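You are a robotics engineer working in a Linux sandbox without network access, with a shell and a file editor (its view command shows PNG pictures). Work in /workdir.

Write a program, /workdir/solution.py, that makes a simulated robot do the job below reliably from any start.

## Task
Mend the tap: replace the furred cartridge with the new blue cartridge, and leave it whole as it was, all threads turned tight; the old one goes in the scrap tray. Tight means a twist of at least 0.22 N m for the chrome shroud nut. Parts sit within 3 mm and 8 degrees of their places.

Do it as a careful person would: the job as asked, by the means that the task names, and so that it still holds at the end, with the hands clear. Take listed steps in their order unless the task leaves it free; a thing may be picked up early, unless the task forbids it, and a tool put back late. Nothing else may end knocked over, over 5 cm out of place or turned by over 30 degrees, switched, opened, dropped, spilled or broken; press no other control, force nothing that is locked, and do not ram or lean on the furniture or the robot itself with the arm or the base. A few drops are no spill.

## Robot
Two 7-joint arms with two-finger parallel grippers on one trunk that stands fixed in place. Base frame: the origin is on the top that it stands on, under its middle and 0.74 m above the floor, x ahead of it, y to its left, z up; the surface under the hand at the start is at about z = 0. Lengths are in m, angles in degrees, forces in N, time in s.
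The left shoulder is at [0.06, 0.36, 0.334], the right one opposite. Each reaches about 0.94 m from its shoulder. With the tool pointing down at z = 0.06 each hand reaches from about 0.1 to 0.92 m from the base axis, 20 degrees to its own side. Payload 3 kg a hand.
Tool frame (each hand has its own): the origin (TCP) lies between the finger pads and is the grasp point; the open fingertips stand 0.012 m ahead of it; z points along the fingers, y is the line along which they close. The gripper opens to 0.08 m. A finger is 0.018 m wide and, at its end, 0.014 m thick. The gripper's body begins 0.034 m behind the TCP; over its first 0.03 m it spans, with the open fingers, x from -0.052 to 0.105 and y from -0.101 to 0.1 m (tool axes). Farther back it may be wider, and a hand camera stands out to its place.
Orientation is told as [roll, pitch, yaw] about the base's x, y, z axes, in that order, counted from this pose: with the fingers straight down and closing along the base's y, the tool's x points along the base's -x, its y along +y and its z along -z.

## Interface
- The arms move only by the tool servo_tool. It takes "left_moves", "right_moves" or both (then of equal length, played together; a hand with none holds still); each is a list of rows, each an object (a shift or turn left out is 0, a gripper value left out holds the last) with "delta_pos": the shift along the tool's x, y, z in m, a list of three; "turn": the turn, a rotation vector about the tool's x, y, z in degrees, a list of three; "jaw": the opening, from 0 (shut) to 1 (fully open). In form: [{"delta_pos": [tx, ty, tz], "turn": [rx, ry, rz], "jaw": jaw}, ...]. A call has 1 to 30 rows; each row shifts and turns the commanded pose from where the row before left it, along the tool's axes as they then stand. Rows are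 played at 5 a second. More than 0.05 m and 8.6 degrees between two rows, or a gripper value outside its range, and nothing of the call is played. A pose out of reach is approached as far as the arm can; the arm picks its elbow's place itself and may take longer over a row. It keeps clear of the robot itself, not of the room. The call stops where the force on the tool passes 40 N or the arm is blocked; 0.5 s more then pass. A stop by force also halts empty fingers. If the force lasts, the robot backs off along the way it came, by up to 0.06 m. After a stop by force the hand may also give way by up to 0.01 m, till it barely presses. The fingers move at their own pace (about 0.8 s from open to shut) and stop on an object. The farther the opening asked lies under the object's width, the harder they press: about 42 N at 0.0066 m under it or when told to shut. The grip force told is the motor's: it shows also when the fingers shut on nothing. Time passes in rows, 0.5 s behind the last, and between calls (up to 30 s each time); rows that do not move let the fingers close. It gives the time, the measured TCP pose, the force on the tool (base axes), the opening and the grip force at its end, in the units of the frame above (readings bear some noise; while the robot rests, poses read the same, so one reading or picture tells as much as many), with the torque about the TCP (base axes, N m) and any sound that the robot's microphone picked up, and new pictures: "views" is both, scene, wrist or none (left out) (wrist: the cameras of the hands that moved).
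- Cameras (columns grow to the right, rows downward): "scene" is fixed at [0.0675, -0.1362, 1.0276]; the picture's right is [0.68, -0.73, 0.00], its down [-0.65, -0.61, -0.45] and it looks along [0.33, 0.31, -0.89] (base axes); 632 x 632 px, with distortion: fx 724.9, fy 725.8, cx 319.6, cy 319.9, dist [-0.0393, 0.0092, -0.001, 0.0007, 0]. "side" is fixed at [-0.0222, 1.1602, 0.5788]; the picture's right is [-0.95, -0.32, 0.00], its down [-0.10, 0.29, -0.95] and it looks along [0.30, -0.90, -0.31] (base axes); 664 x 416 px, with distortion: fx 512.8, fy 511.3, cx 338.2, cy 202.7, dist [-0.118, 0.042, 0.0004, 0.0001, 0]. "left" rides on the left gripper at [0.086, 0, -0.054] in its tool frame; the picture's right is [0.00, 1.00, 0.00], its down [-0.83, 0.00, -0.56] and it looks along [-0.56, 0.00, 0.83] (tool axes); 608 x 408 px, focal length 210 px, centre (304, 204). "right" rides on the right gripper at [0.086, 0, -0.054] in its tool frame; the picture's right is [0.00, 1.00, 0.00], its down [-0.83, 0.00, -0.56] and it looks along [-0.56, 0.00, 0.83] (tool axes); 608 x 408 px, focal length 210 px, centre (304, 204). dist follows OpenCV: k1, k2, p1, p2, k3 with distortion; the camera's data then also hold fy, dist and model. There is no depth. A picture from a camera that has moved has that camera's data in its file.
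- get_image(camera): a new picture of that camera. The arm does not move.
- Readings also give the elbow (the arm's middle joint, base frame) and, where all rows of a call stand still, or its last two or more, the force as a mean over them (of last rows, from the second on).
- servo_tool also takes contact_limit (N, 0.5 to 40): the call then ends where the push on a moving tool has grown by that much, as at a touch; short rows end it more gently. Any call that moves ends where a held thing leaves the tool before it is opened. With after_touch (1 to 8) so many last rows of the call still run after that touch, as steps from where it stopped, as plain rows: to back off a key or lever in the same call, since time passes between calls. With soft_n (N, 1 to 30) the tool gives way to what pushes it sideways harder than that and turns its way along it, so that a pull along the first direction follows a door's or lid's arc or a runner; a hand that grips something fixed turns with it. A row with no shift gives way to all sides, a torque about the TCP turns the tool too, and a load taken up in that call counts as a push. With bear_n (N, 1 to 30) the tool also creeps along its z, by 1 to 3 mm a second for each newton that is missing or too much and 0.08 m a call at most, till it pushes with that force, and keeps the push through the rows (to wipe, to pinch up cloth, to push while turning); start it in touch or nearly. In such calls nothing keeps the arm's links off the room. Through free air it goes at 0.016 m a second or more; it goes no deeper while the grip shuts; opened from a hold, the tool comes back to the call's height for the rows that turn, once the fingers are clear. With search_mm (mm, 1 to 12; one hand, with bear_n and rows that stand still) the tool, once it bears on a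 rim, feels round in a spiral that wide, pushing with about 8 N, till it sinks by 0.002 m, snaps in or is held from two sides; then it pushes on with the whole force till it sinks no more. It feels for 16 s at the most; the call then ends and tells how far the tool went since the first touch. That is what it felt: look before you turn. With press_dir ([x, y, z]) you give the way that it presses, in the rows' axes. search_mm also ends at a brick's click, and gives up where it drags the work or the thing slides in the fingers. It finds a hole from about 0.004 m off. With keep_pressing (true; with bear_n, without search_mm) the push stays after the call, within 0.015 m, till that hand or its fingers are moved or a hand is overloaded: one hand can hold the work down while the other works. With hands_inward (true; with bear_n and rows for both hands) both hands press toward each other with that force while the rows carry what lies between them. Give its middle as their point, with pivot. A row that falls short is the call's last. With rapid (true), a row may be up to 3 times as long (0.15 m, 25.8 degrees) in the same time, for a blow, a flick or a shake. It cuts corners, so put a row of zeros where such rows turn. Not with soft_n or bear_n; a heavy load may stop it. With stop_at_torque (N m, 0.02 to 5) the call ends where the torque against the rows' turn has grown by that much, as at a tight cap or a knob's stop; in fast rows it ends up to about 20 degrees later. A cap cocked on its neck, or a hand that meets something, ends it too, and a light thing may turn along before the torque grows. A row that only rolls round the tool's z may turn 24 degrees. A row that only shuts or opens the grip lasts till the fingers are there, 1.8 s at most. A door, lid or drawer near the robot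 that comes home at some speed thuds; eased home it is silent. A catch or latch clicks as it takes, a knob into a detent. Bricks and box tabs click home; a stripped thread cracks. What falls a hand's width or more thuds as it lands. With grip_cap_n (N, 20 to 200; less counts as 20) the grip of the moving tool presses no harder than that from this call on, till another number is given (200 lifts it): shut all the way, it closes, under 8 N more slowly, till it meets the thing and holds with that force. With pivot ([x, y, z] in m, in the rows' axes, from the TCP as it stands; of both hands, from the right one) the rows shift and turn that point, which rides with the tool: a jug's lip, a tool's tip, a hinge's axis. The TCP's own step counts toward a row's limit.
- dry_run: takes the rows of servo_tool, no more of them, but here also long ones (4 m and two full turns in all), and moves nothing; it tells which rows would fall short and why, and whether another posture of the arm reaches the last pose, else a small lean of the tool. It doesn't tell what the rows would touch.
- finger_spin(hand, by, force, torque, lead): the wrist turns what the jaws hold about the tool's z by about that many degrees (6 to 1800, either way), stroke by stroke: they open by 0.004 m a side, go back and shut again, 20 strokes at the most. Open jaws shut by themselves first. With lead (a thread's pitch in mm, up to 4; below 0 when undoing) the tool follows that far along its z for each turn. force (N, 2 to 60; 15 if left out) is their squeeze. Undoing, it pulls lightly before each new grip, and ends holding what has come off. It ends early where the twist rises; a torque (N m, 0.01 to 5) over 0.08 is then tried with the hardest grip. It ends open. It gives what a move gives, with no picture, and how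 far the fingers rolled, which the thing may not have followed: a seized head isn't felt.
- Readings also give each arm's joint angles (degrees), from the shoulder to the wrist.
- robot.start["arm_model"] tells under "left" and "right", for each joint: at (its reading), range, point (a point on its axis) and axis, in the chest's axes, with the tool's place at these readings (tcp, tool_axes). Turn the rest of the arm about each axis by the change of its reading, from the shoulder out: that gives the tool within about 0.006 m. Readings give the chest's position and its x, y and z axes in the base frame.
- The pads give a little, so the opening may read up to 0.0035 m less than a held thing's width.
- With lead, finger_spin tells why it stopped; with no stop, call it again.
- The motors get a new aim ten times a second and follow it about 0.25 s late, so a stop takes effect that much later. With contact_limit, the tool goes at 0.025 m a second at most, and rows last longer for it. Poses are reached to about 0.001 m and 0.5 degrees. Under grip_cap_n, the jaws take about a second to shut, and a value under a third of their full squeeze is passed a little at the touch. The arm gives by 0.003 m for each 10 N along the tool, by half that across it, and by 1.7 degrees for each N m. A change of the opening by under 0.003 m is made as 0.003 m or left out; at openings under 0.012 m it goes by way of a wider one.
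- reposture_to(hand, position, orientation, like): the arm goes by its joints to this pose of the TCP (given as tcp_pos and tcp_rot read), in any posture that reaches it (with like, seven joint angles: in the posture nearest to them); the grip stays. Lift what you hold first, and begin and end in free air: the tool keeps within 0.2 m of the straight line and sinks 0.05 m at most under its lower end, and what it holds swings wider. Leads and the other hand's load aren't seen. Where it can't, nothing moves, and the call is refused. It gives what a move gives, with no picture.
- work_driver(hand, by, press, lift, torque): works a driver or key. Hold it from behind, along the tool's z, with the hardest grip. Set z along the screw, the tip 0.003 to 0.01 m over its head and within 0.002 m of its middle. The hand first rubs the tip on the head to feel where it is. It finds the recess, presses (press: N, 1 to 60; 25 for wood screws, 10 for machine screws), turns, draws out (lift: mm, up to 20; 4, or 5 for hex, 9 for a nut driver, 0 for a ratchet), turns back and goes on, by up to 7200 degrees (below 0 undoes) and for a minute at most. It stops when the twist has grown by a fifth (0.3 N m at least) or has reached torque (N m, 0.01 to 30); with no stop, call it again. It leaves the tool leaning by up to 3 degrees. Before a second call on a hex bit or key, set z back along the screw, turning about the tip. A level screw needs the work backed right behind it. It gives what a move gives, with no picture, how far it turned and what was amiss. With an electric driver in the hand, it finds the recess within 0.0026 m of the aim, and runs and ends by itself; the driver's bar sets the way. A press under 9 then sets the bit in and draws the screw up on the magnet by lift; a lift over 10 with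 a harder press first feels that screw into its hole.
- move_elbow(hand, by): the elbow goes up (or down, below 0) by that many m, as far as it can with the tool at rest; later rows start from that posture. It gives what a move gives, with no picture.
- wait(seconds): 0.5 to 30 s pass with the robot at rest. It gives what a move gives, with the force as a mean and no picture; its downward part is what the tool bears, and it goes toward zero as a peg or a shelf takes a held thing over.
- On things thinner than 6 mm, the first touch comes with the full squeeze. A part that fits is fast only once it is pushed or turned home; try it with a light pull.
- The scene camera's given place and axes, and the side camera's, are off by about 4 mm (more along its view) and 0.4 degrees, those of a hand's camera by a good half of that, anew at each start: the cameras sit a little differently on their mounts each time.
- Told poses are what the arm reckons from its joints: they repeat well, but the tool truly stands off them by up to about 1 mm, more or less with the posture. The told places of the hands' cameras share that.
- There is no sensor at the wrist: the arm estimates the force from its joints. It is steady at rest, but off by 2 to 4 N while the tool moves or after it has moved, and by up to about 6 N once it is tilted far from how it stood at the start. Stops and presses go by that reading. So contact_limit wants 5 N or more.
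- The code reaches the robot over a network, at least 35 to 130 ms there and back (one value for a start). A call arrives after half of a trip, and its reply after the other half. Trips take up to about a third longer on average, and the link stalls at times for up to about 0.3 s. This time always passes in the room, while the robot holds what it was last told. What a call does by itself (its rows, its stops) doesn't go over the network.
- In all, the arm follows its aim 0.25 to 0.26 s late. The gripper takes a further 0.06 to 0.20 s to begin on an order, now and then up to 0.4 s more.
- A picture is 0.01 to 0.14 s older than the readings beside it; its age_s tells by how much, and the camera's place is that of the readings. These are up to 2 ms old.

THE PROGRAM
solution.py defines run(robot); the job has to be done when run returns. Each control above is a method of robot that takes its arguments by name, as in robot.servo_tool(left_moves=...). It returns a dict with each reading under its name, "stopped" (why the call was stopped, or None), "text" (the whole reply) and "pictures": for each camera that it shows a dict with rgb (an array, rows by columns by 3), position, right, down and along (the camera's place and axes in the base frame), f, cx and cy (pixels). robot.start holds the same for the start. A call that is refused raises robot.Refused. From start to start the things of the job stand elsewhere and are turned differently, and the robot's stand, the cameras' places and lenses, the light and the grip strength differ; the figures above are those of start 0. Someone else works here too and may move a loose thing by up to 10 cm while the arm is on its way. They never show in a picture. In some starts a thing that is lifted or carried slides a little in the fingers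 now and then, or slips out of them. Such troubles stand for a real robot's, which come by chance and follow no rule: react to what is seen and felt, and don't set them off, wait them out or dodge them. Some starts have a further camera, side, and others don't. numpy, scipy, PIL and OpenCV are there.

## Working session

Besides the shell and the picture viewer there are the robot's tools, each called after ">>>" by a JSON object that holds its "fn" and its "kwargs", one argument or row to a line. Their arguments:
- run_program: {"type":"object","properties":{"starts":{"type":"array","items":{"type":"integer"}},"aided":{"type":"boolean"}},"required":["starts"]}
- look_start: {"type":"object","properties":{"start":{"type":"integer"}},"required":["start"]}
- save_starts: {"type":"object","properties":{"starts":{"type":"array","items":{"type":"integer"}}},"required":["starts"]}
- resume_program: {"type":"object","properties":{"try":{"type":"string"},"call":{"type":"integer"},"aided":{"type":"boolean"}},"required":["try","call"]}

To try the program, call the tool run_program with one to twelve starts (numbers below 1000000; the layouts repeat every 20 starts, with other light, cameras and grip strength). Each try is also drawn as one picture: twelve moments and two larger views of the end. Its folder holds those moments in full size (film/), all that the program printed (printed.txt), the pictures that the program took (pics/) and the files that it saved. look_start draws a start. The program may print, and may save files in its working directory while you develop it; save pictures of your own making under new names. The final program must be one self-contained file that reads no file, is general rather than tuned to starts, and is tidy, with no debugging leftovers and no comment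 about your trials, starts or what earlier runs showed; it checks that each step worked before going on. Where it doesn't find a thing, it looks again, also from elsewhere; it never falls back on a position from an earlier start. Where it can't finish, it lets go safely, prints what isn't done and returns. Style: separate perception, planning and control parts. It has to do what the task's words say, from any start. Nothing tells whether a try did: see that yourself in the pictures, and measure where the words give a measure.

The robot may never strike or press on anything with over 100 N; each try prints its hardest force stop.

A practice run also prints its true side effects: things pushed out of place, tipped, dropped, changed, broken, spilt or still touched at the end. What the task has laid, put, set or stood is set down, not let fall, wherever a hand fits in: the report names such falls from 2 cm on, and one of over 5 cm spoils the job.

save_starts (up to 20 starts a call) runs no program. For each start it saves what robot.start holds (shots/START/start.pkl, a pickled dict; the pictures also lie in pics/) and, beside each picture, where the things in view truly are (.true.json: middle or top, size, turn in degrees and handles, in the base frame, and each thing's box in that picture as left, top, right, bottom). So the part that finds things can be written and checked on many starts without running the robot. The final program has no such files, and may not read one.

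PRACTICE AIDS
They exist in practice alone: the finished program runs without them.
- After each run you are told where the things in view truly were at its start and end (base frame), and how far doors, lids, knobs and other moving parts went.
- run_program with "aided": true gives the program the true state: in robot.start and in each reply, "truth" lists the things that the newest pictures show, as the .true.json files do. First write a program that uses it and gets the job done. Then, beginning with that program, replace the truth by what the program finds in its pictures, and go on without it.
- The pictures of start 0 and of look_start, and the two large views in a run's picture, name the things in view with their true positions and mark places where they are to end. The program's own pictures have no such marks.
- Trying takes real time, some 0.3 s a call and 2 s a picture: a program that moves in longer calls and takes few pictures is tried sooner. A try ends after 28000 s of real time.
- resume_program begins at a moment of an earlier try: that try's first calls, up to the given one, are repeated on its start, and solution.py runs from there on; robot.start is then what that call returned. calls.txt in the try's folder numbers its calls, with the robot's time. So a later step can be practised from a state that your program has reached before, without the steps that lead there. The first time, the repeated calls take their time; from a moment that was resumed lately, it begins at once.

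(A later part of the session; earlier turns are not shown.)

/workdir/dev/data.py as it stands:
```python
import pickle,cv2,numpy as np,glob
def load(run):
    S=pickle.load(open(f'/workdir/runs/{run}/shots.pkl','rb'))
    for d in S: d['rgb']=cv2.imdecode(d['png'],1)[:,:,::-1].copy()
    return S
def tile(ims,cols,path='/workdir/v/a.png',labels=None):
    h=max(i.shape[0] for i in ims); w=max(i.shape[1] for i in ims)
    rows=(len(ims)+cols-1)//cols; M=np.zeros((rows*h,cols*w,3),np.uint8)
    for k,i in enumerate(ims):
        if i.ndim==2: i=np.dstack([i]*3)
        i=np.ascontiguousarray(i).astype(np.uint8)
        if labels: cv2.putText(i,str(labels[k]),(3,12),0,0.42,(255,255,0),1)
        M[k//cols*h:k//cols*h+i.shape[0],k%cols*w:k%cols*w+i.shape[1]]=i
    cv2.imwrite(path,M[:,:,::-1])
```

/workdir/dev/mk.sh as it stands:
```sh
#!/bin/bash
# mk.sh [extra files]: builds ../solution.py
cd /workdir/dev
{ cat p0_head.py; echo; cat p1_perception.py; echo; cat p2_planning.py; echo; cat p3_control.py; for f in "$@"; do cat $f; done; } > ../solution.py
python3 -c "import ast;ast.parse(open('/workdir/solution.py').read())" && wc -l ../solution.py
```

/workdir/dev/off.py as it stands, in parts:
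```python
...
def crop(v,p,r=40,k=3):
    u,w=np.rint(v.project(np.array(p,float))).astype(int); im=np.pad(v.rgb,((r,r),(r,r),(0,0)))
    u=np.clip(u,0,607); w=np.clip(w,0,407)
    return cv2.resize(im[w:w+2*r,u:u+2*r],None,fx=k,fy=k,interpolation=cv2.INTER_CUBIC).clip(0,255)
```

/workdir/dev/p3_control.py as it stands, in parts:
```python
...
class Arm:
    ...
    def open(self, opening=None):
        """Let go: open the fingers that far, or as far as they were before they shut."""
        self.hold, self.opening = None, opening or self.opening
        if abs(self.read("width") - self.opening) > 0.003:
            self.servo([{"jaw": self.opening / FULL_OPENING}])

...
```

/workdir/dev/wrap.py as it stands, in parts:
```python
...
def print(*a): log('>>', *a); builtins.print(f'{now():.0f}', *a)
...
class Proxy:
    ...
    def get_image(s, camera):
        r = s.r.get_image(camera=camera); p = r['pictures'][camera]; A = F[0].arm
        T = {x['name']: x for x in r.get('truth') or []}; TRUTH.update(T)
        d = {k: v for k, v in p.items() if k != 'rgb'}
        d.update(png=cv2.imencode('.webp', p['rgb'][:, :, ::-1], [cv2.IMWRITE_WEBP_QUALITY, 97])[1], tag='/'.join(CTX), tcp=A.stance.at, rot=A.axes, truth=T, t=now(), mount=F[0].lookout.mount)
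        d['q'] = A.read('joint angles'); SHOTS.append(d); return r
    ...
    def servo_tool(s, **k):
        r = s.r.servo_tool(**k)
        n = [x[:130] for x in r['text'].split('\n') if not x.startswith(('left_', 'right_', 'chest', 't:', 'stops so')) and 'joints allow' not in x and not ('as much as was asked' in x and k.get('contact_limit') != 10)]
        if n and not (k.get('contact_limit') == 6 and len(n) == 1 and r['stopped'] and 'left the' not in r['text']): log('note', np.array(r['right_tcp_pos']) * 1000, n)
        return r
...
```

>>> {"fn": "resume_program", "kwargs": {
  "try": "066_start271",
  "call": 188,
  "aided": true
}}

```text
start 271: the program ran to its end; ended at 314 s after 0 calls; force stops 1, the hardest at 40 N; side effects: tp nut is still touched; picture: runs/070_start271/film.png
truly, at the start (base frame, m): blue cartridge middle [0.173, 0.065, 0.014], turned -91.0 degrees; chrome shroud nut middle [0.385, -0.03, 0.104], turned -90.0 degrees; white tap head middle [0.385, -0.03, 0.137], turned -90.0 degrees; scrap top [0.351, 0.149, 0.016], turned -178.0 degrees; pillar tap leaflet middle [0.604, 0.076, 0.133], turned -90.0 degrees; yellow t-shirt middle [0.437, -0.295, 0.022], its own corners (two of the hem, then the upper outer ends) [[0.386, -0.318, 0.003], [0.441, -0.289, 0.002], [0.469, -0.357, 0.001], [0.393, -0.18, 0.002]], the middle of its top edge [0.482, -0.26, 0.002], 22% lying open; scrap tray middle [0.351, 0.149, 0.023], turned -178.0 degrees; pillar tap body middle [0.357, -0.03, 0.057], turned -90.0 degrees; tap parts board middle [0.355, 0.065, 0.006], turned -90.0 degrees
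truly, at the end (base frame, m): blue cartridge middle [0.194, -0.027, 0.03], turned -156.0 degrees; chrome shroud nut middle [0.385, -0.03, 0.172], turned 92.0 degrees; white tap head middle [0.187, 0.05, 0.015], turned -150.0 degrees; furred cartridge middle [0.385, -0.03, 0.108], turned -90.0 degrees; scrap top [0.351, 0.149, 0.016], turned -178.0 degrees; pillar tap body middle [0.357, -0.03, 0.057], turned -90.0 degrees; tap parts board middle [0.355, 0.065, 0.006], turned -90.0 degrees; scrap tray middle [0.351, 0.149, 0.023], turned -178.0 degrees; pillar tap leaflet middle [0.604, 0.076, 0.133], turned -90.0 degrees; yellow t-shirt middle [0.437, -0.295, 0.022], its own corners (two of the hem, then the upper outer ends) [[0.386, -0.318, 0.003], [0.441, -0.289, 0.002], [0.469, -0.357, 0.001], [0.393, -0.18, 0.002]], the middle of its top edge [0.482, -0.26, 0.002], 22% lying open
t: 314.4
right_tcp_pos: [0.3842, -0.0308, 0.1807]
right_tcp_rot: [0.3, 0.2, 167.5]
right_contact_force: [-0.1, -0.9, -2.7]
right_wrist_torque: [0.03, 0.17, -0.1]
right_width: 0.0483
right_gripper_force: 42.3
right_joint angles: [15.5, -0.1, 30.0, 144.1, -0.5, 36.1, -121.6]
right_elbow: [0.1181, -0.301, 0.6501]
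right joints allow a turn about the tool's z of: [240.0, -80.0]
stops so far: 1, the hardest at 40 N
```

>>> {"fn": "resume_program", "kwargs": {
  "try": "066_start271",
  "call": 124,
  "aided": true
}}

```text
start 271: the program ran to its end; ended at 206 s after 0 calls; force stops 1, the hardest at 40 N; side effects: tp head is still touched; picture: runs/071_start271/film.png
truly, at the start (base frame, m): blue cartridge middle [0.173, 0.065, 0.014], turned -91.0 degrees; chrome shroud nut middle [0.385, -0.03, 0.104], turned -90.0 degrees; white tap head middle [0.385, -0.03, 0.137], turned -90.0 degrees; scrap top [0.351, 0.149, 0.016], turned -178.0 degrees; pillar tap leaflet middle [0.604, 0.076, 0.133], turned -90.0 degrees; yellow t-shirt middle [0.437, -0.295, 0.022], its own corners (two of the hem, then the upper outer ends) [[0.386, -0.318, 0.003], [0.441, -0.289, 0.002], [0.469, -0.357, 0.001], [0.393, -0.18, 0.002]], the middle of its top edge [0.482, -0.26, 0.002], 22% lying open; scrap tray middle [0.351, 0.149, 0.023], turned -178.0 degrees; pillar tap body middle [0.357, -0.03, 0.057], turned -90.0 degrees; tap parts board middle [0.355, 0.065, 0.006], turned -90.0 degrees
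truly, at the end (base frame, m): blue cartridge middle [0.194, -0.027, 0.03], turned -156.0 degrees; chrome shroud nut middle [0.385, -0.03, 0.104], turned -90.0 degrees; white tap head middle [0.386, -0.029, 0.173], turned -90.0 degrees; furred cartridge middle [0.385, -0.03, 0.108], turned -90.0 degrees; scrap top [0.351, 0.149, 0.016], turned -178.0 degrees; pillar tap body middle [0.357, -0.03, 0.057], turned -90.0 degrees; tap parts board middle [0.355, 0.065, 0.006], turned -90.0 degrees; scrap tray middle [0.351, 0.149, 0.023], turned -178.0 degrees; pillar tap leaflet middle [0.604, 0.076, 0.133], turned -90.0 degrees; yellow t-shirt middle [0.437, -0.295, 0.022], its own corners (two of the hem, then the upper outer ends) [[0.386, -0.318, 0.003], [0.441, -0.289, 0.002], [0.469, -0.357, 0.001], [0.393, -0.18, 0.002]], the middle of its top edge [0.482, -0.26, 0.002], 22% lying open
t: 206.4
right_tcp_pos: [0.3856, -0.0302, 0.1753]
right_tcp_rot: [0.0, 0.0, 90.3]
right_contact_force: [-0.1, -2.0, -1.4]
right_wrist_torque: [0.14, 0.08, -0.15]
right_width: 0.0421
right_gripper_force: 42.3
right_joint angles: [47.4, 0.8, -2.0, 144.0, 0.0, 35.2, -44.9]
right_elbow: [0.1211, -0.298, 0.6491]
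right joints allow a turn about the tool's z of: [160.0, -160.0]
heard: pop
stops so far: 1, the hardest at 40 N
```

>>> {"fn": "resume_program", "kwargs": {
  "try": "066_start271",
  "call": 123,
  "aided": true
}}

```text
start 271: the program ran to its end; ended at 203 s after 0 calls; force stops 1, the hardest at 40 N; side effects: tp head is still touched; picture: runs/072_start271/film.png
truly, at the start (base frame, m): blue cartridge middle [0.173, 0.065, 0.014], turned -91.0 degrees; chrome shroud nut middle [0.385, -0.03, 0.104], turned -90.0 degrees; white tap head middle [0.385, -0.03, 0.137], turned -90.0 degrees; scrap top [0.351, 0.149, 0.016], turned -178.0 degrees; pillar tap leaflet middle [0.604, 0.076, 0.133], turned -90.0 degrees; yellow t-shirt middle [0.437, -0.295, 0.022], its own corners (two of the hem, then the upper outer ends) [[0.386, -0.318, 0.003], [0.441, -0.289, 0.002], [0.469, -0.357, 0.001], [0.393, -0.18, 0.002]], the middle of its top edge [0.482, -0.26, 0.002], 22% lying open; scrap tray middle [0.351, 0.149, 0.023], turned -178.0 degrees; pillar tap body middle [0.357, -0.03, 0.057], turned -90.0 degrees; tap parts board middle [0.355, 0.065, 0.006], turned -90.0 degrees
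truly, at the end (base frame, m): blue cartridge middle [0.194, -0.027, 0.03], turned -156.0 degrees; chrome shroud nut middle [0.385, -0.03, 0.104], turned -90.0 degrees; white tap head middle [0.385, -0.03, 0.137], turned -90.0 degrees; scrap top [0.351, 0.149, 0.016], turned -178.0 degrees; pillar tap body middle [0.357, -0.03, 0.057], turned -90.0 degrees; tap parts board middle [0.355, 0.065, 0.006], turned -90.0 degrees; scrap tray middle [0.351, 0.149, 0.023], turned -178.0 degrees; pillar tap leaflet middle [0.604, 0.076, 0.133], turned -90.0 degrees; yellow t-shirt middle [0.437, -0.295, 0.022], its own corners (two of the hem, then the upper outer ends) [[0.386, -0.318, 0.003], [0.441, -0.289, 0.002], [0.469, -0.357, 0.001], [0.393, -0.18, 0.002]], the middle of its top edge [0.482, -0.26, 0.002], 22% lying open
t: 203.2
right_tcp_pos: [0.3851, -0.0306, 0.139]
right_tcp_rot: [0.0, 0.0, 90.3]
right_contact_force: [-2.9, -3.9, 3.2]
right_mean force: [-1.99, -3.12, 3.1]
right_wrist_torque: [0.13, 0.05, -0.04]
right_width: 0.0421
right_gripper_force: 43.0
right_joint angles: [47.7, 5.9, -2.2, 144.7, 0.4, 29.5, -45.2]
right_elbow: [0.139, -0.2779, 0.6401]
right joints allow a turn about the tool's z of: [170.0, -160.0]
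stops so far: 1, the hardest at 40 N
```

>>> {"fn": "resume_program", "kwargs": {
  "try": "066_start271",
  "call": 94,
  "aided": true
}}

```text
start 271: the program ran to its end; ended at 159 s after 0 calls; force stops 1, the hardest at 40 N; side effects: tp new is still touched; picture: runs/073_start271/film.png
truly, at the start (base frame, m): blue cartridge middle [0.173, 0.065, 0.014], turned -91.0 degrees; chrome shroud nut middle [0.385, -0.03, 0.104], turned -90.0 degrees; white tap head middle [0.385, -0.03, 0.137], turned -90.0 degrees; scrap top [0.351, 0.149, 0.016], turned -178.0 degrees; pillar tap leaflet middle [0.604, 0.076, 0.133], turned -90.0 degrees; yellow t-shirt middle [0.437, -0.295, 0.022], its own corners (two of the hem, then the upper outer ends) [[0.386, -0.318, 0.003], [0.441, -0.289, 0.002], [0.469, -0.357, 0.001], [0.393, -0.18, 0.002]], the middle of its top edge [0.482, -0.26, 0.002], 22% lying open; scrap tray middle [0.351, 0.149, 0.023], turned -178.0 degrees; pillar tap body middle [0.357, -0.03, 0.057], turned -90.0 degrees; tap parts board middle [0.355, 0.065, 0.006], turned -90.0 degrees
truly, at the end (base frame, m): blue cartridge middle [0.187, -0.023, 0.032], turned -155.0 degrees; chrome shroud nut middle [0.385, -0.03, 0.104], turned -90.0 degrees; white tap head middle [0.385, -0.03, 0.137], turned -90.0 degrees; scrap top [0.351, 0.149, 0.016], turned -178.0 degrees; pillar tap body middle [0.357, -0.03, 0.057], turned -90.0 degrees; tap parts board middle [0.355, 0.065, 0.006], turned -90.0 degrees; scrap tray middle [0.351, 0.149, 0.023], turned -178.0 degrees; yellow t-shirt middle [0.437, -0.295, 0.022], its own corners (two of the hem, then the upper outer ends) [[0.386, -0.318, 0.003], [0.441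, -0.289, 0.002], [0.469, -0.357, 0.001], [0.393, -0.18, 0.002]], the middle of its top edge [0.482, -0.26, 0.002], 22% lying open; pillar tap leaflet middle [0.604, 0.076, 0.133], turned -90.0 degrees
t: 159.0
right_tcp_pos: [0.1904, -0.0254, 0.0301]
right_tcp_rot: [-0.2, -32.8, 148.1]
right_contact_force: [0.3, -1.2, 0.4]
right_wrist_torque: [0.16, 0.07, 0.02]
right_width: 0.027
right_gripper_force: 42.3
right_joint angles: [72.5, 17.6, -9.8, 151.9, 80.2, 36.2, -161.6]
right_elbow: [0.1261, -0.199, 0.6111]
right joints allow a turn about the tool's z of: [280.0, -40.0]
stops so far: 1, the hardest at 40 N
stopped in row 12 (right hand): the force on the tool passed its limit at 40 N (the readings are from after the stop); the commanded pose is now the measured one
```

```bash
cd /workdir; cat > solution.py <<'E'
import numpy as np, cv2
def run(robot):
    for cam in ('scene', 'side', 'right'):
        try:
            p = robot.get_image(camera=cam)['pictures'][cam]
            cv2.imwrite(f'met_{cam}.png', p['rgb'][:, :, ::-1])
        except Exception as e: print('no', cam)
    for i in range(6):
        r = robot.servo_tool(right_moves=[{'delta_pos': [float(0.001 * np.sin(np.radians(33))), 0, float(0.001 * np.cos(np.radians(33)))]}, {}, {}])
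        print(r['right_tcp_pos'], r['right_tcp_rot'], r['right_contact_force'], r['right_wrist_torque'], r['stopped'])
        if r['stopped'] or np.linalg.norm(r['right_contact_force']) > 15: break
E
```

```text
(no output)
```

>>> {"fn": "resume_program", "kwargs": {
  "try": "066_start271",
  "call": 94,
  "aided": true
}}

```text
start 271: the program ran to its end; ended at 166 s after 9 calls; force stops 1, the hardest at 40 N; side effects: tp new is still touched; picture: runs/074_start271/film.png
truly, at the start (base frame, m): blue cartridge middle [0.173, 0.065, 0.014], turned -91.0 degrees; chrome shroud nut middle [0.385, -0.03, 0.104], turned -90.0 degrees; white tap head middle [0.385, -0.03, 0.137], turned -90.0 degrees; scrap top [0.351, 0.149, 0.016], turned -178.0 degrees; pillar tap leaflet middle [0.604, 0.076, 0.133], turned -90.0 degrees; yellow t-shirt middle [0.437, -0.295, 0.022], its own corners (two of the hem, then the upper outer ends) [[0.386, -0.318, 0.003], [0.441, -0.289, 0.002], [0.469, -0.357, 0.001], [0.393, -0.18, 0.002]], the middle of its top edge [0.482, -0.26, 0.002], 22% lying open; scrap tray middle [0.351, 0.149, 0.023], turned -178.0 degrees; pillar tap body middle [0.357, -0.03, 0.057], turned -90.0 degrees; tap parts board middle [0.355, 0.065, 0.006], turned -90.0 degrees
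truly, at the end (base frame, m): blue cartridge middle [0.187, -0.022, 0.032], turned -155.0 degrees; chrome shroud nut middle [0.385, -0.03, 0.104], turned -90.0 degrees; white tap head middle [0.385, -0.03, 0.137], turned -90.0 degrees; scrap top [0.351, 0.149, 0.016], turned -178.0 degrees; tap parts board middle [0.355, 0.065, 0.006], turned -90.0 degrees; pillar tap body middle [0.357, -0.03, 0.057], turned -90.0 degrees; scrap tray middle [0.351, 0.149, 0.023], turned -178.0 degrees; yellow t-shirt middle [0.437, -0.295, 0.022], its own corners (two of the hem, then the upper outer ends) [[0.386, -0.318, 0.003], [0.441, -0.289, 0.002], [0.469, -0.357, 0.001], [0.393, -0.18, 0.002]], the middle of its top edge [0.482, -0.26, 0.002], 22% lying open; pillar tap leaflet middle [0.604, 0.076, 0.133], turned -90.0 degrees
[0.1899, -0.0245, 0.03] [-0.2, -32.9, 148.2] [-0.1, -2.1, 4.2] [0.12, 0.14, -0.02] None
[0.19, -0.0244, 0.0299] [-0.2, -33.0, 148.2] [-0.5, -2.7, 7.6] [0.1, 0.19, 0.01] None
[0.1901, -0.0244, 0.0299] [-0.1, -33.1, 148.2] [-1.1, -3.3, 11.0] [0.11, 0.22, 0.01] None
[0.1901, -0.0243, 0.0299] [-0.1, -33.1, 148.2] [-1.0, -3.2, 10.9] [0.11, 0.21, 0.01] None
[0.1902, -0.0243, 0.0299] [-0.1, -33.2, 148.2] [-1.5, -4.0, 14.3] [0.12, 0.27, 0.02] None
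[0.1903, -0.0242, 0.0299] [-0.1, -33.3, 148.2] [-2.1, -4.4, 17.8] [0.12, 0.3, 0.03] None
```

```bash
cd /workdir/dev; ./mk.sh; cd ..; R=$(ls -t runs | head -1); echo $R; python3 -c "
from PIL import Image
import os
W=Image.new('RGB',(1320,850))
for c,p in (('scene',(0,0)),('side',(650,0)),('right',(650,430))):
    f=f'runs/$R/met_{c}.png'
    if os.path.exists(f): W.paste(Image.open(f),p)
W.save('v/met94.png')"
```

```text
1656 ../solution.py
074_start271
```

View /workdir/v/met94.png

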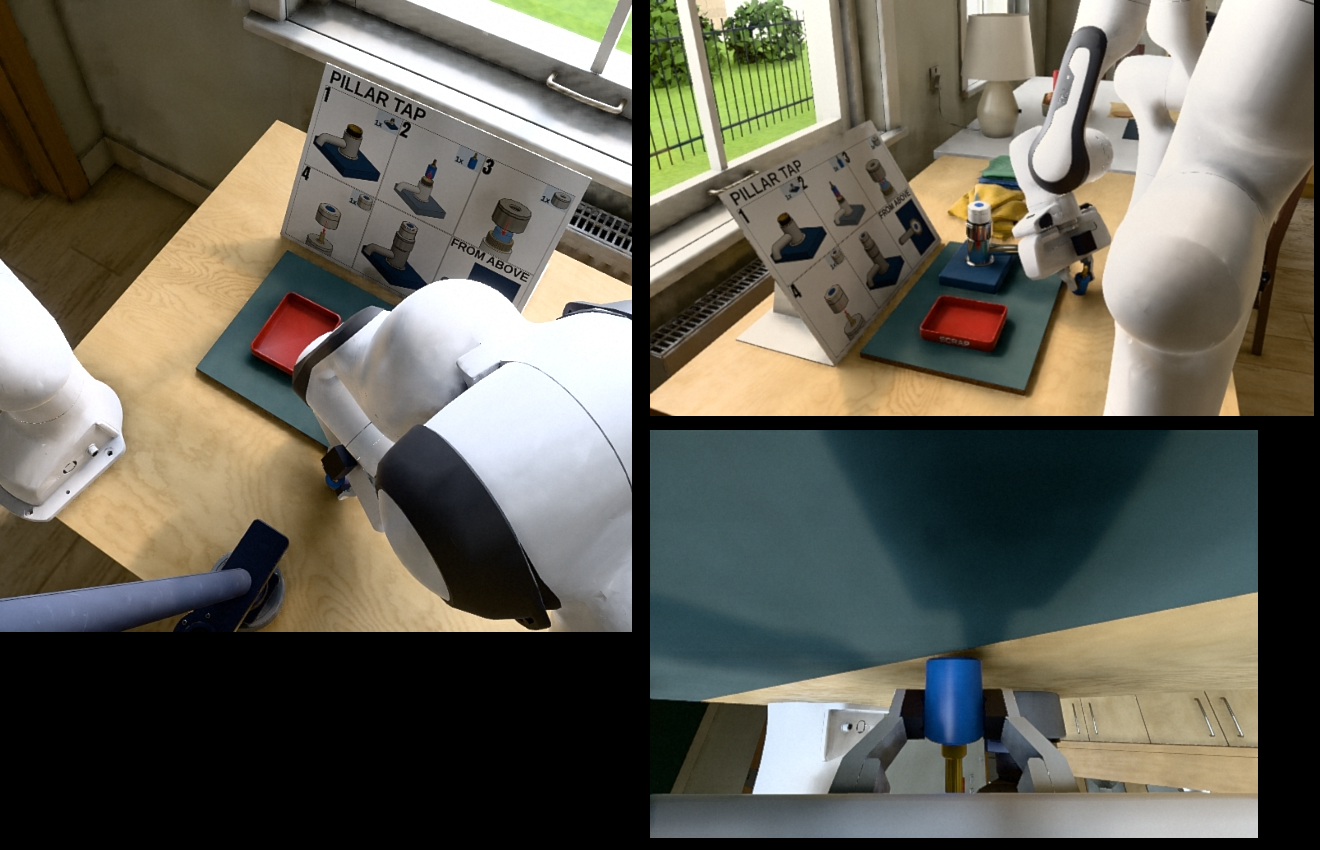

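```bash
cd /workdir; cmp solution.py dev/keep/solution_066.py && echo same
```

```text
same
```

>>> {"fn": "run_program", "kwargs": {
  "starts": [266,267,268,269,270,272,273,275,276,277,278,311]
}}

```text
start 266: the program ran to its end; ended at 665 s after 374 calls; force stops 0; side effects: none; picture: runs/075_start266/film.png
truly, at the start (base frame, m): blue cartridge middle [0.291, 0.144, 0.042], turned -144.0 degrees; chrome shroud nut middle [0.385, -0.03, 0.104], turned -90.0 degrees; white tap head middle [0.385, -0.03, 0.137], turned -90.0 degrees; scrap top [0.4, 0.131, 0.016], turned -98.0 degrees; yellow t-shirt middle [0.437, -0.295, 0.022], its own corners (two of the hem, then the upper outer ends) [[0.386, -0.318, 0.003], [0.441, -0.289, 0.002], [0.469, -0.357, 0.001], [0.393, -0.18, 0.002]], the middle of its top edge [0.482, -0.26, 0.002], 22% lying open; pillar tap body middle [0.357, -0.03, 0.057], turned -90.0 degrees; pillar tap leaflet middle [0.608, 0.105, 0.133], turned -92.0 degrees
truly, at the end (base frame, m): blue cartridge middle [0.386, -0.03, 0.108], turned -164.0 degrees; chrome shroud nut middle [0.385, -0.03, 0.104], turned -3.0 degrees; white tap head middle [0.386, -0.03, 0.137], turned -89.0 degrees; furred cartridge middle [0.401, 0.131, 0.046], turned -80.0 degrees; scrap top [0.4, 0.131, 0.016], turned -98.0 degrees; scrap tray middle [0.4, 0.131, 0.023], turned -98.0 degrees; pillar tap leaflet middle [0.608, 0.105, 0.133], turned -92.0 degrees; tap parts board middle [0.355, 0.065, 0.006], turned -90.0 degrees; pillar tap body middle [0.358, -0.03, 0.057], turned -90.0 degrees
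The shroud nut took a twist of 1.12 N m.
The tap is mended.

start 267: the program ran to its end; ended at 673 s after 366 calls; force stops 0; side effects: none; picture: runs/075_start267/film.png
truly, at the start (base frame, m): blue cartridge middle [0.227, 0.162, 0.042], turned 89.0 degrees; chrome shroud nut middle [0.385, -0.03, 0.104], turned -90.0 degrees; white tap head middle [0.385, -0.03, 0.137], turned -90.0 degrees; scrap top [0.415, 0.175, 0.016], turned -90.0 degrees; pillar tap leaflet middle [0.6, 0.11, 0.133], turned -89.0 degrees; scrap tray middle [0.415, 0.175, 0.023], turned -90.0 degrees; yellow t-shirt middle [0.437, -0.295, 0.022], its own corners (two of the hem, then the upper outer ends) [[0.386, -0.318, 0.003], [0.441, -0.289, 0.002], [0.469, -0.357, 0.001], [0.393, -0.18, 0.002]], the middle of its top edge [0.482, -0.26, 0.002], 22% lying open; pillar tap body middle [0.357, -0.03, 0.057], turned -90.0 degrees; tap parts board middle [0.355, 0.065, 0.006], turned -90.0 degrees
truly, at the end (base frame, m): blue cartridge middle [0.386, -0.029, 0.108], turned 62.0 degrees; chrome shroud nut middle [0.386, -0.029, 0.104], turned -5.0 degrees; white tap head middle [0.386, -0.029, 0.137], turned -89.0 degrees; furred cartridge middle [0.417, 0.177, 0.046], turned -79.0 degrees; scrap top [0.415, 0.175, 0.016], turned -90.0 degrees; scrap tray middle [0.415, 0.175, 0.023], turned -90.0 degrees; pillar tap leaflet middle [0.6, 0.11, 0.133], turned -89.0 degrees; tap parts board middle [0.355, 0.065, 0.006], turned -90.0 degrees; pillar tap body middle [0.358, -0.029, 0.057], turned -90.0 degrees
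truly, parts that move: radiator bleed knob turns from 0 (shut) to 180 (open) degrees: -0 at the start, -0 to -0 on the way, -0 at the end
The shroud nut took a twist of 0.96 N m.
The tap is mended.

start 268: the program ran to its end; ended at 716 s after 385 calls; force stops 0; side effects: none; picture: runs/075_start268/film.png
truly, at the start (base frame, m): blue cartridge middle [0.267, 0.383, 0.042], turned -9.0 degrees; chrome shroud nut middle [0.385, 0.17, 0.104], turned -90.0 degrees; white tap head middle [0.385, 0.17, 0.137], turned -90.0 degrees; scrap top [0.415, 0.375, 0.016], turned -90.0 degrees; yellow t-shirt middle [0.437, -0.095, 0.022], its own corners (two of the hem, then the upper outer ends) [[0.386, -0.118, 0.003], [0.441, -0.089, 0.002], [0.469, -0.157, 0.001], [0.393, 0.02, 0.002]], the middle of its top edge [0.482, -0.06, 0.002], 22% lying open; scrap tray middle [0.415, 0.375, 0.023], turned -90.0 degrees; pillar tap leaflet middle [0.608, 0.277, 0.133], turned -87.0 degrees
truly, at the end (base frame, m): blue cartridge middle [0.386, 0.171, 0.108], turned -25.0 degrees; chrome shroud nut middle [0.386, 0.171, 0.104], turned -77.0 degrees; white tap head middle [0.386, 0.171, 0.137], turned -90.0 degrees; furred cartridge middle [0.398, 0.345, 0.046], turned -85.0 degrees; scrap top [0.415, 0.375, 0.016], turned -90.0 degrees; scrap tray middle [0.415, 0.375, 0.023], turned -90.0 degrees; tap parts board middle [0.355, 0.265, 0.006], turned -90.0 degrees; pillar tap body middle [0.358, 0.171, 0.057], turned -90.0 degrees; pillar tap leaflet middle [0.608, 0.277, 0.133], turned -87.0 degrees
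Trying again: the shroud nut slipped out of the fingers.
The shroud nut took a twist of 0.59 N m.
The tap is mended.

start 269: the program ran to its end; ended at 2623 s after 1356 calls; force stops 0; side effects: none; picture: runs/075_start269/film.png
truly, at the start (base frame, m): blue cartridge middle [0.233, 0.045, 0.042], turned 122.0 degrees; chrome shroud nut middle [0.385, -0.03, 0.104], turned -90.0 degrees; white tap head middle [0.385, -0.03, 0.137], turned -90.0 degrees; scrap top [0.391, 0.134, 0.016], turned -142.0 degrees; pillar tap leaflet middle [0.614, 0.095, 0.133], turned -88.0 degrees; yellow t-shirt middle [0.437, -0.295, 0.022], its own corners (two of the hem, then the upper outer ends) [[0.386, -0.318, 0.003], [0.441, -0.289, 0.002], [0.469, -0.357, 0.001], [0.393, -0.18, 0.002]], the middle of its top edge [0.482, -0.26, 0.002], 22% lying open
truly, at the end (base frame, m): blue cartridge middle [0.155, 0.015, 0.014], turned 78.0 degrees; chrome shroud nut middle [0.217, 0.056, 0.024], turned 32.0 degrees; white tap head middle [0.187, -0.034, 0.015], turned -150.0 degrees; furred cartridge middle [0.385, -0.03, 0.108], turned -90.0 degrees; scrap top [0.391, 0.134, 0.016], turned -142.0 degrees; pillar tap body middle [0.357, -0.03, 0.057], turned -90.0 degrees; tap parts board middle [0.355, 0.065, 0.006], turned -90.0 degrees; scrap tray middle [0.391, 0.134, 0.023], turned -142.0 degrees; pillar tap leaflet middle [0.614, 0.095, 0.133], turned -88.0 degrees; yellow t-shirt middle [0.437, -0.295, 0.022], its own corners (two of the hem, then the upper outer ends) [[0.386, -0.318, 0.003], [0.441, -0.289, 0.002], [0.469, -0.357, 0.001], [0.393, -0.18, 0.002]], the middle of its top edge [0.482, -0.26, 0.002], 22% lying open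; tray goods board middle [0.365, -0.125, -0.179], turned -90.0 degrees; shortbread packet middle [0.41, 0.26, -0.145], turned -90.0 degrees
Trying again: the shroud nut slipped out of the fingers.
Trying again: the shroud nut isn't to be found.
Trying again: the shroud nut isn't to be found.
Trying again: the shroud nut isn't to be found.
Trying again: the shroud nut isn't to be found.
Trying again: the shroud nut isn't to be found.
Trying again: the shroud nut isn't to be found.
Trying again: the shroud nut isn't to be found.
Trying again: the shroud nut isn't to be found.
Trying again: the shroud nut isn't to be found.
Not done: take the shroud nut off; put the furred cartridge in the tray; put the blue cartridge in; put the shroud nut on; tighten the shroud nut; put the head on; press the head home; look the work over.

start 270: the program ran to its end; ended at 684 s after 372 calls; force stops 0; side effects: none; picture: runs/075_start270/film.png
truly, at the start (base frame, m): blue cartridge middle [0.222, 0.321, 0.042], turned -162.0 degrees; chrome shroud nut middle [0.335, 0.17, 0.104], turned -90.0 degrees; white tap head middle [0.335, 0.17, 0.137], turned -90.0 degrees; scrap top [0.365, 0.375, 0.016], turned -90.0 degrees; pillar tap leaflet middle [0.554, 0.272, 0.133], turned -91.0 degrees; yellow t-shirt middle [0.387, -0.095, 0.022], its own corners (two of the hem, then the upper outer ends) [[0.337, -0.118, 0.003], [0.391, -0.089, 0.002], [0.419, -0.157, 0.001], [0.343, 0.02, 0.002]], the middle of its top edge [0.432, -0.06, 0.002], 22% lying open; pillar tap body middle [0.307, 0.17, 0.057], turned -90.0 degrees; scrap tray middle [0.365, 0.375, 0.023], turned -90.0 degrees
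truly, at the end (base frame, m): blue cartridge middle [0.335, 0.17, 0.108], turned -173.0 degrees; chrome shroud nut middle [0.335, 0.17, 0.104], turned -16.0 degrees; white tap head middle [0.335, 0.17, 0.137], turned -89.0 degrees; furred cartridge middle [0.345, 0.345, 0.046], turned -85.0 degrees; scrap top [0.365, 0.375, 0.016], turned -90.0 degrees; scrap tray middle [0.365, 0.375, 0.023], turned -90.0 degrees; tap parts board middle [0.305, 0.265, 0.006], turned -90.0 degrees; pillar tap body middle [0.307, 0.17, 0.057], turned -90.0 degrees; pillar tap leaflet middle [0.554, 0.272, 0.133], turned -91.0 degrees
The shroud nut took a twist of 1.25 N m.
The tap is mended.

start 272: the program ran to its end; ended at 703 s after 388 calls; force stops 0; side effects: none; picture: runs/075_start272/film.png
truly, at the start (base frame, m): blue cartridge middle [0.171, 0.087, 0.014], turned -94.0 degrees; chrome shroud nut middle [0.385, -0.03, 0.104], turned -90.0 degrees; white tap head middle [0.385, -0.03, 0.137], turned -90.0 degrees; scrap top [0.382, 0.155, 0.016], turned -13.0 degrees; pillar tap leaflet middle [0.605, 0.09, 0.133], turned -90.0 degrees; scrap tray middle [0.382, 0.155, 0.023], turned -13.0 degrees; tap parts board middle [0.355, 0.065, 0.006], turned -90.0 degrees; east sash window middle [1.015, -0.05, 0.552], slid to 0.0 (shut 0.0, open 0.45); pillar tap body middle [0.357, -0.03, 0.057], turned -90.0 degrees
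truly, at the end (base frame, m): blue cartridge middle [0.386, -0.03, 0.108], turned -39.0 degrees; chrome shroud nut middle [0.386, -0.03, 0.104], turned 22.0 degrees; white tap head middle [0.386, -0.03, 0.137], turned -90.0 degrees; furred cartridge middle [0.383, 0.156, 0.046], turned -77.0 degrees; scrap top [0.382, 0.155, 0.016], turned -13.0 degrees; scrap tray middle [0.382, 0.155, 0.023], turned -13.0 degrees; tap parts board middle [0.355, 0.065, 0.006], turned -90.0 degrees; pillar tap leaflet middle [0.605, 0.09, 0.133], turned -90.0 degrees; pillar tap body middle [0.358, -0.03, 0.057], turned -90.0 degrees
truly, parts that move: east sash window slides from 0 (shut) to 450 (open) mm: 0 at the start, 0 to 0 on the way, 0 at the end
The shroud nut took a twist of 1.43 N m.
The tap is mended.

start 273: the program ran to its end; ended at 695 s after 390 calls; force stops 0; side effects: none; picture: runs/075_start273/film.png
truly, at the start (base frame, m): blue cartridge middle [0.238, 0.058, 0.042], turned -165.0 degrees; chrome shroud nut middle [0.385, -0.03, 0.104], turned -90.0 degrees; white tap head middle [0.385, -0.03, 0.137], turned -90.0 degrees; scrap top [0.415, 0.175, 0.016], turned -90.0 degrees; yellow t-shirt middle [0.437, -0.295, 0.022], its own corners (two of the hem, then the upper outer ends) [[0.387, -0.318, 0.003], [0.441, -0.289, 0.002], [0.469, -0.357, 0.001], [0.393, -0.18, 0.002]], the middle of its top edge [0.482, -0.26, 0.002], 22% lying open; scrap tray middle [0.415, 0.175, 0.023], turned -90.0 degrees; pillar tap leaflet middle [0.613, 0.069, 0.133], turned -89.0 degrees; pillar tap body middle [0.357, -0.03, 0.057], turned -90.0 degrees; tap parts board middle [0.355, 0.065, 0.006], turned -90.0 degrees; folded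 green t-shirt middle [0.435, -0.56, 0.031], turned -89.0 degrees; folded blue t-shirt middle [0.445, -0.555, 0.01], turned -91.0 degrees
truly, at the end (base frame, m): blue cartridge middle [0.386, -0.03, 0.108], turned 173.0 degrees; chrome shroud nut middle [0.385, -0.03, 0.104], turned 52.0 degrees; white tap head middle [0.385, -0.03, 0.137], turned -134.0 degrees; furred cartridge middle [0.414, 0.175, 0.046], turned -79.0 degrees; scrap top [0.415, 0.175, 0.016], turned -90.0 degrees; scrap tray middle [0.415, 0.175, 0.023], turned -90.0 degrees; tap parts board middle [0.355, 0.065, 0.006], turned -90.0 degrees; pillar tap leaflet middle [0.613, 0.069, 0.133], turned -89.0 degrees; pillar tap body middle [0.357, -0.03, 0.057], turned -90.0 degrees
Trying again: the head doesn't come to rest there.
The shroud nut took a twist of 1.31 N m.
The tap is mended.

start 275: the program ran to its end; ended at 634 s after 349 calls; force stops 0; side effects: none; picture: runs/075_start275/film.png
truly, at the start (base frame, m): blue cartridge middle [0.24, 0.274, 0.042], turned 103.0 degrees; chrome shroud nut middle [0.385, 0.07, 0.104], turned -90.0 degrees; white tap head middle [0.385, 0.07, 0.137], turned -90.0 degrees; scrap top [0.354, 0.233, 0.016], turned 103.0 degrees; pillar tap leaflet middle [0.605, 0.19, 0.133], turned -90.0 degrees; pillar tap body middle [0.357, 0.07, 0.057], turned -90.0 degrees; scrap tray middle [0.354, 0.233, 0.023], turned 103.0 degrees; yellow t-shirt middle [0.437, -0.195, 0.022], its own corners (two of the hem, then the upper outer ends) [[0.387, -0.218, 0.003], [0.441, -0.189, 0.002], [0.469, -0.257, 0.001], [0.393, -0.08, 0.002]], the middle of its top edge [0.482, -0.16, 0.002], 22% lying open
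truly, at the end (base frame, m): blue cartridge middle [0.385, 0.07, 0.108], turned 82.0 degrees; chrome shroud nut middle [0.385, 0.07, 0.104], turned -31.0 degrees; white tap head middle [0.385, 0.07, 0.137], turned -89.0 degrees; furred cartridge middle [0.355, 0.233, 0.046], turned -79.0 degrees; scrap top [0.354, 0.233, 0.016], turned 103.0 degrees; scrap tray middle [0.354, 0.233, 0.023], turned 103.0 degrees; tap parts board middle [0.355, 0.165, 0.006], turned -90.0 degrees; pillar tap body middle [0.357, 0.07, 0.057], turned -90.0 degrees; pillar tap leaflet middle [0.605, 0.19, 0.133], turned -90.0 degrees
The shroud nut took a twist of 1.23 N m.
The tap is mended.

start 276: the program ran to its end; ended at 634 s after 349 calls; force stops 0; side effects: none; picture: runs/075_start276/film.png
truly, at the start (base frame, m): blue cartridge middle [0.24, 0.168, 0.042], turned -143.0 degrees; chrome shroud nut middle [0.385, 0.12, 0.104], turned -90.0 degrees; white tap head middle [0.385, 0.12, 0.137], turned -90.0 degrees; scrap top [0.38, 0.292, 0.016], turned -85.0 degrees; pillar tap leaflet middle [0.608, 0.212, 0.133], turned -88.0 degrees; scrap tray middle [0.38, 0.292, 0.023], turned -85.0 degrees; yellow t-shirt middle [0.437, -0.145, 0.022], its own corners (two of the hem, then the upper outer ends) [[0.386, -0.168, 0.003], [0.441, -0.139, 0.002], [0.469, -0.207, 0.001], [0.393, -0.03, 0.002]], the middle of its top edge [0.482, -0.11, 0.002], 22% lying open; pillar tap body middle [0.357, 0.12, 0.057], turned -90.0 degrees; tap parts board middle [0.355, 0.215, 0.006], turned -90.0 degrees; east sash window middle [1.015, 0.1, 0.552], slid to 0.0 (shut 0.0, open 0.45)
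truly, at the end (base frame, m): blue cartridge middle [0.386, 0.121, 0.108], turned -159.0 degrees; chrome shroud nut middle [0.385, 0.12, 0.104], turned 36.0 degrees; white tap head middle [0.385, 0.121, 0.137], turned -87.0 degrees; furred cartridge middle [0.381, 0.292, 0.046], turned -82.0 degrees; scrap top [0.38, 0.292, 0.016], turned -86.0 degrees; scrap tray middle [0.38, 0.292, 0.023], turned -86.0 degrees; tap parts board middle [0.355, 0.215, 0.006], turned -90.0 degrees; pillar tap leaflet middle [0.608, 0.212, 0.133], turned -88.0 degrees; pillar tap body middle [0.357, 0.121, 0.057], turned -90.0 degrees
truly, parts that move: east sash window slides from 0 (shut) to 450 (open) mm: 0 at the start, 0 to 0 on the way, 0 at the end
The shroud nut took a twist of 1.08 N m.
The tap is mended.

start 277: the program ran to its end; ended at 626 s after 341 calls; force stops 0; side effects: none; picture: runs/075_start277/film.png
truly, at the start (base frame, m): blue cartridge middle [0.285, 0.075, 0.042], turned -4.0 degrees; chrome shroud nut middle [0.385, -0.03, 0.104], turned -90.0 degrees; white tap head middle [0.385, -0.03, 0.137], turned -90.0 degrees; scrap top [0.415, 0.175, 0.016], turned -90.0 degrees; pillar tap leaflet middle [0.605, 0.09, 0.133], turned -90.0 degrees; scrap tray middle [0.415, 0.175, 0.023], turned -90.0 degrees; yellow t-shirt middle [0.437, -0.295, 0.022], its own corners (two of the hem, then the upper outer ends) [[0.386, -0.318, 0.003], [0.441, -0.289, 0.002], [0.469, -0.357, 0.001], [0.393, -0.18, 0.002]], the middle of its top edge [0.482, -0.26, 0.002], 22% lying open; tap parts board middle [0.355, 0.065, 0.006], turned -90.0 degrees; east sash window middle [1.015, -0.05, 0.552], slid to 0.0 (shut 0.0, open 0.45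); pillar tap body middle [0.357, -0.03, 0.057], turned -90.0 degrees
truly, at the end (base frame, m): blue cartridge middle [0.385, -0.03, 0.108], turned -21.0 degrees; chrome shroud nut middle [0.385, -0.03, 0.104], turned 0.0 degrees; white tap head middle [0.385, -0.03, 0.137], turned -90.0 degrees; furred cartridge middle [0.414, 0.177, 0.046], turned -79.0 degrees; scrap top [0.415, 0.175, 0.016], turned -90.0 degrees; scrap tray middle [0.415, 0.175, 0.023], turned -90.0 degrees; tap parts board middle [0.355, 0.065, 0.006], turned -90.0 degrees; pillar tap leaflet middle [0.605, 0.09, 0.133], turned -90.0 degrees; pillar tap body middle [0.357, -0.03, 0.057], turned -90.0 degrees
truly, parts that move: east sash window slides from 0 (shut) to 450 (open) mm: 0 at the start, 0 to 0 on the way, 0 at the end
The shroud nut took a twist of 1.01 N m.
The tap is mended.

start 278: the program ran to its end; ended at 889 s after 471 calls; force stops 0; side effects: none; picture: runs/075_start278/film.png
truly, at the start (base frame, m): blue cartridge middle [0.186, 0.09, 0.014], turned -87.0 degrees; chrome shroud nut middle [0.385, -0.03, 0.104], turned -90.0 degrees; white tap head middle [0.385, -0.03, 0.137], turned -90.0 degrees; scrap top [0.393, 0.141, 0.016], turned -138.0 degrees; pillar tap leaflet middle [0.613, 0.099, 0.133], turned -92.0 degrees; scrap tray middle [0.393, 0.141, 0.023], turned -138.0 degrees; tap parts board middle [0.355, 0.065, 0.006], turned -90.0 degrees; yellow t-shirt middle [0.437, -0.295, 0.022], its own corners (two of the hem, then the upper outer ends) [[0.386, -0.318, 0.003], [0.441, -0.289, 0.002], [0.469, -0.357, 0.001], [0.393, -0.18, 0.002]], the middle of its top edge [0.482, -0.26, 0.002], 22% lying open; pillar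 tap body middle [0.357, -0.03, 0.057], turned -90.0 degrees
truly, at the end (base frame, m): blue cartridge middle [0.387, -0.03, 0.108], turned -116.0 degrees; chrome shroud nut middle [0.386, -0.029, 0.104], turned -2.0 degrees; white tap head middle [0.386, -0.029, 0.137], turned -90.0 degrees; furred cartridge middle [0.393, 0.14, 0.046], turned -79.0 degrees; scrap top [0.393, 0.141, 0.016], turned -138.0 degrees; scrap tray middle [0.393, 0.141, 0.023], turned -138.0 degrees; tap parts board middle [0.355, 0.065, 0.006], turned -90.0 degrees; pillar tap leaflet middle [0.613, 0.099, 0.133], turned -92.0 degrees; pillar tap body middle [0.358, -0.029, 0.057], turned -90.0 degrees
Trying again: the fingers met something on their way to the blue cartridge.
The shroud nut took a twist of 1.09 N m.
Trying again: the head slipped out of the fingers.
The tap is mended.

start 311: the program ran to its end; ended at 724 s after 400 calls; force stops 0; side effects: none; picture: runs/075_start311/film.png
truly, at the start (base frame, m): blue cartridge middle [0.173, 0.065, 0.014], turned -91.0 degrees; chrome shroud nut middle [0.385, -0.03, 0.104], turned -90.0 degrees; white tap head middle [0.385, -0.03, 0.137], turned -90.0 degrees; scrap top [0.351, 0.149, 0.016], turned -178.0 degrees; pillar tap leaflet middle [0.604, 0.076, 0.133], turned -90.0 degrees; yellow t-shirt middle [0.437, -0.295, 0.022], its own corners (two of the hem, then the upper outer ends) [[0.386, -0.318, 0.003], [0.441, -0.289, 0.002], [0.469, -0.357, 0.001], [0.393, -0.18, 0.002]], the middle of its top edge [0.482, -0.26, 0.002], 22% lying open; scrap tray middle [0.351, 0.149, 0.023], turned -178.0 degrees; tap parts board middle [0.355, 0.065, 0.006], turned -90.0 degrees; pillar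 tap body middle [0.357, -0.03, 0.057], turned -90.0 degrees
truly, at the end (base frame, m): blue cartridge middle [0.387, -0.03, 0.108], turned -177.0 degrees; chrome shroud nut middle [0.386, -0.03, 0.104], turned -1.0 degrees; white tap head middle [0.386, -0.03, 0.137], turned -89.0 degrees; furred cartridge middle [0.352, 0.148, 0.046], turned -75.0 degrees; scrap top [0.352, 0.149, 0.016], turned -178.0 degrees; scrap tray middle [0.352, 0.149, 0.023], turned -178.0 degrees; tap parts board middle [0.356, 0.065, 0.006], turned -90.0 degrees; pillar tap body middle [0.359, -0.03, 0.057], turned -90.0 degrees; pillar tap leaflet middle [0.604, 0.076, 0.133], turned -90.0 degrees
The shroud nut took a twist of 0.95 N m.
The tap is mended.
```

```bash
cd /workdir; cmp solution.py dev/keep/solution_066.py && echo same; cat > dev/z4.py <<'E'
import sys, json, glob, os, numpy as np, cv2
from PIL import Image
from data import tile
run = '/workdir/runs/075_start269'
fs = sorted(glob.glob(run + '/pics/*_right.json'), key=lambda f: int(os.path.basename(f).split('_')[0]))
P = np.array([0.217, 0.056, 0.024]); ims = []; labels = []
for f in fs[20:]:
    d = json.load(open(f)); q = (P - d['position']) @ np.array([d['right'], d['down'], d['along']]).T
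    u, v = q[:2] / q[2] * d['f'] + [d['cx'], d['cy']]
    if q[2] > 0 and q[2] < 0.3 and 30 < u < 578 and 25 < v < 240:
        r = int(0.06 / q[2] * 210)
        ims.append(np.array(Image.open(f[:-5] + '.png').convert('RGB').crop((int(u - r), int(v - r), int(u + r), int(v + r))).resize((200, 200), Image.LANCZOS))); labels.append(os.path.basename(f)[:-11] + f' {q[2]:.2f}')
print(len(fs), len(ims), labels[:30])
tile(ims[:24], 6, '/workdir/v/nut269.png', labels[:24])
E
dev/py z4.py
```

```text
same
390 115 ['172 0.19', '175 0.18', '182 0.13', '196 0.22', '199 0.28', '202 0.26', '206 0.16', '209 0.16', '213 0.16', '216 0.17', '220 0.25', '223 0.25', '226 0.25', '230 0.16', '233 0.15', '240 0.17', '243 0.26', '246 0.24', '250 0.25', '253 0.16', '256 0.16', '260 0.17', '276 0.25', '291 0.20', '294 0.18', '307 0.25', '354 0.29', '383 0.24', '392 0.20', '395 0.18']
```

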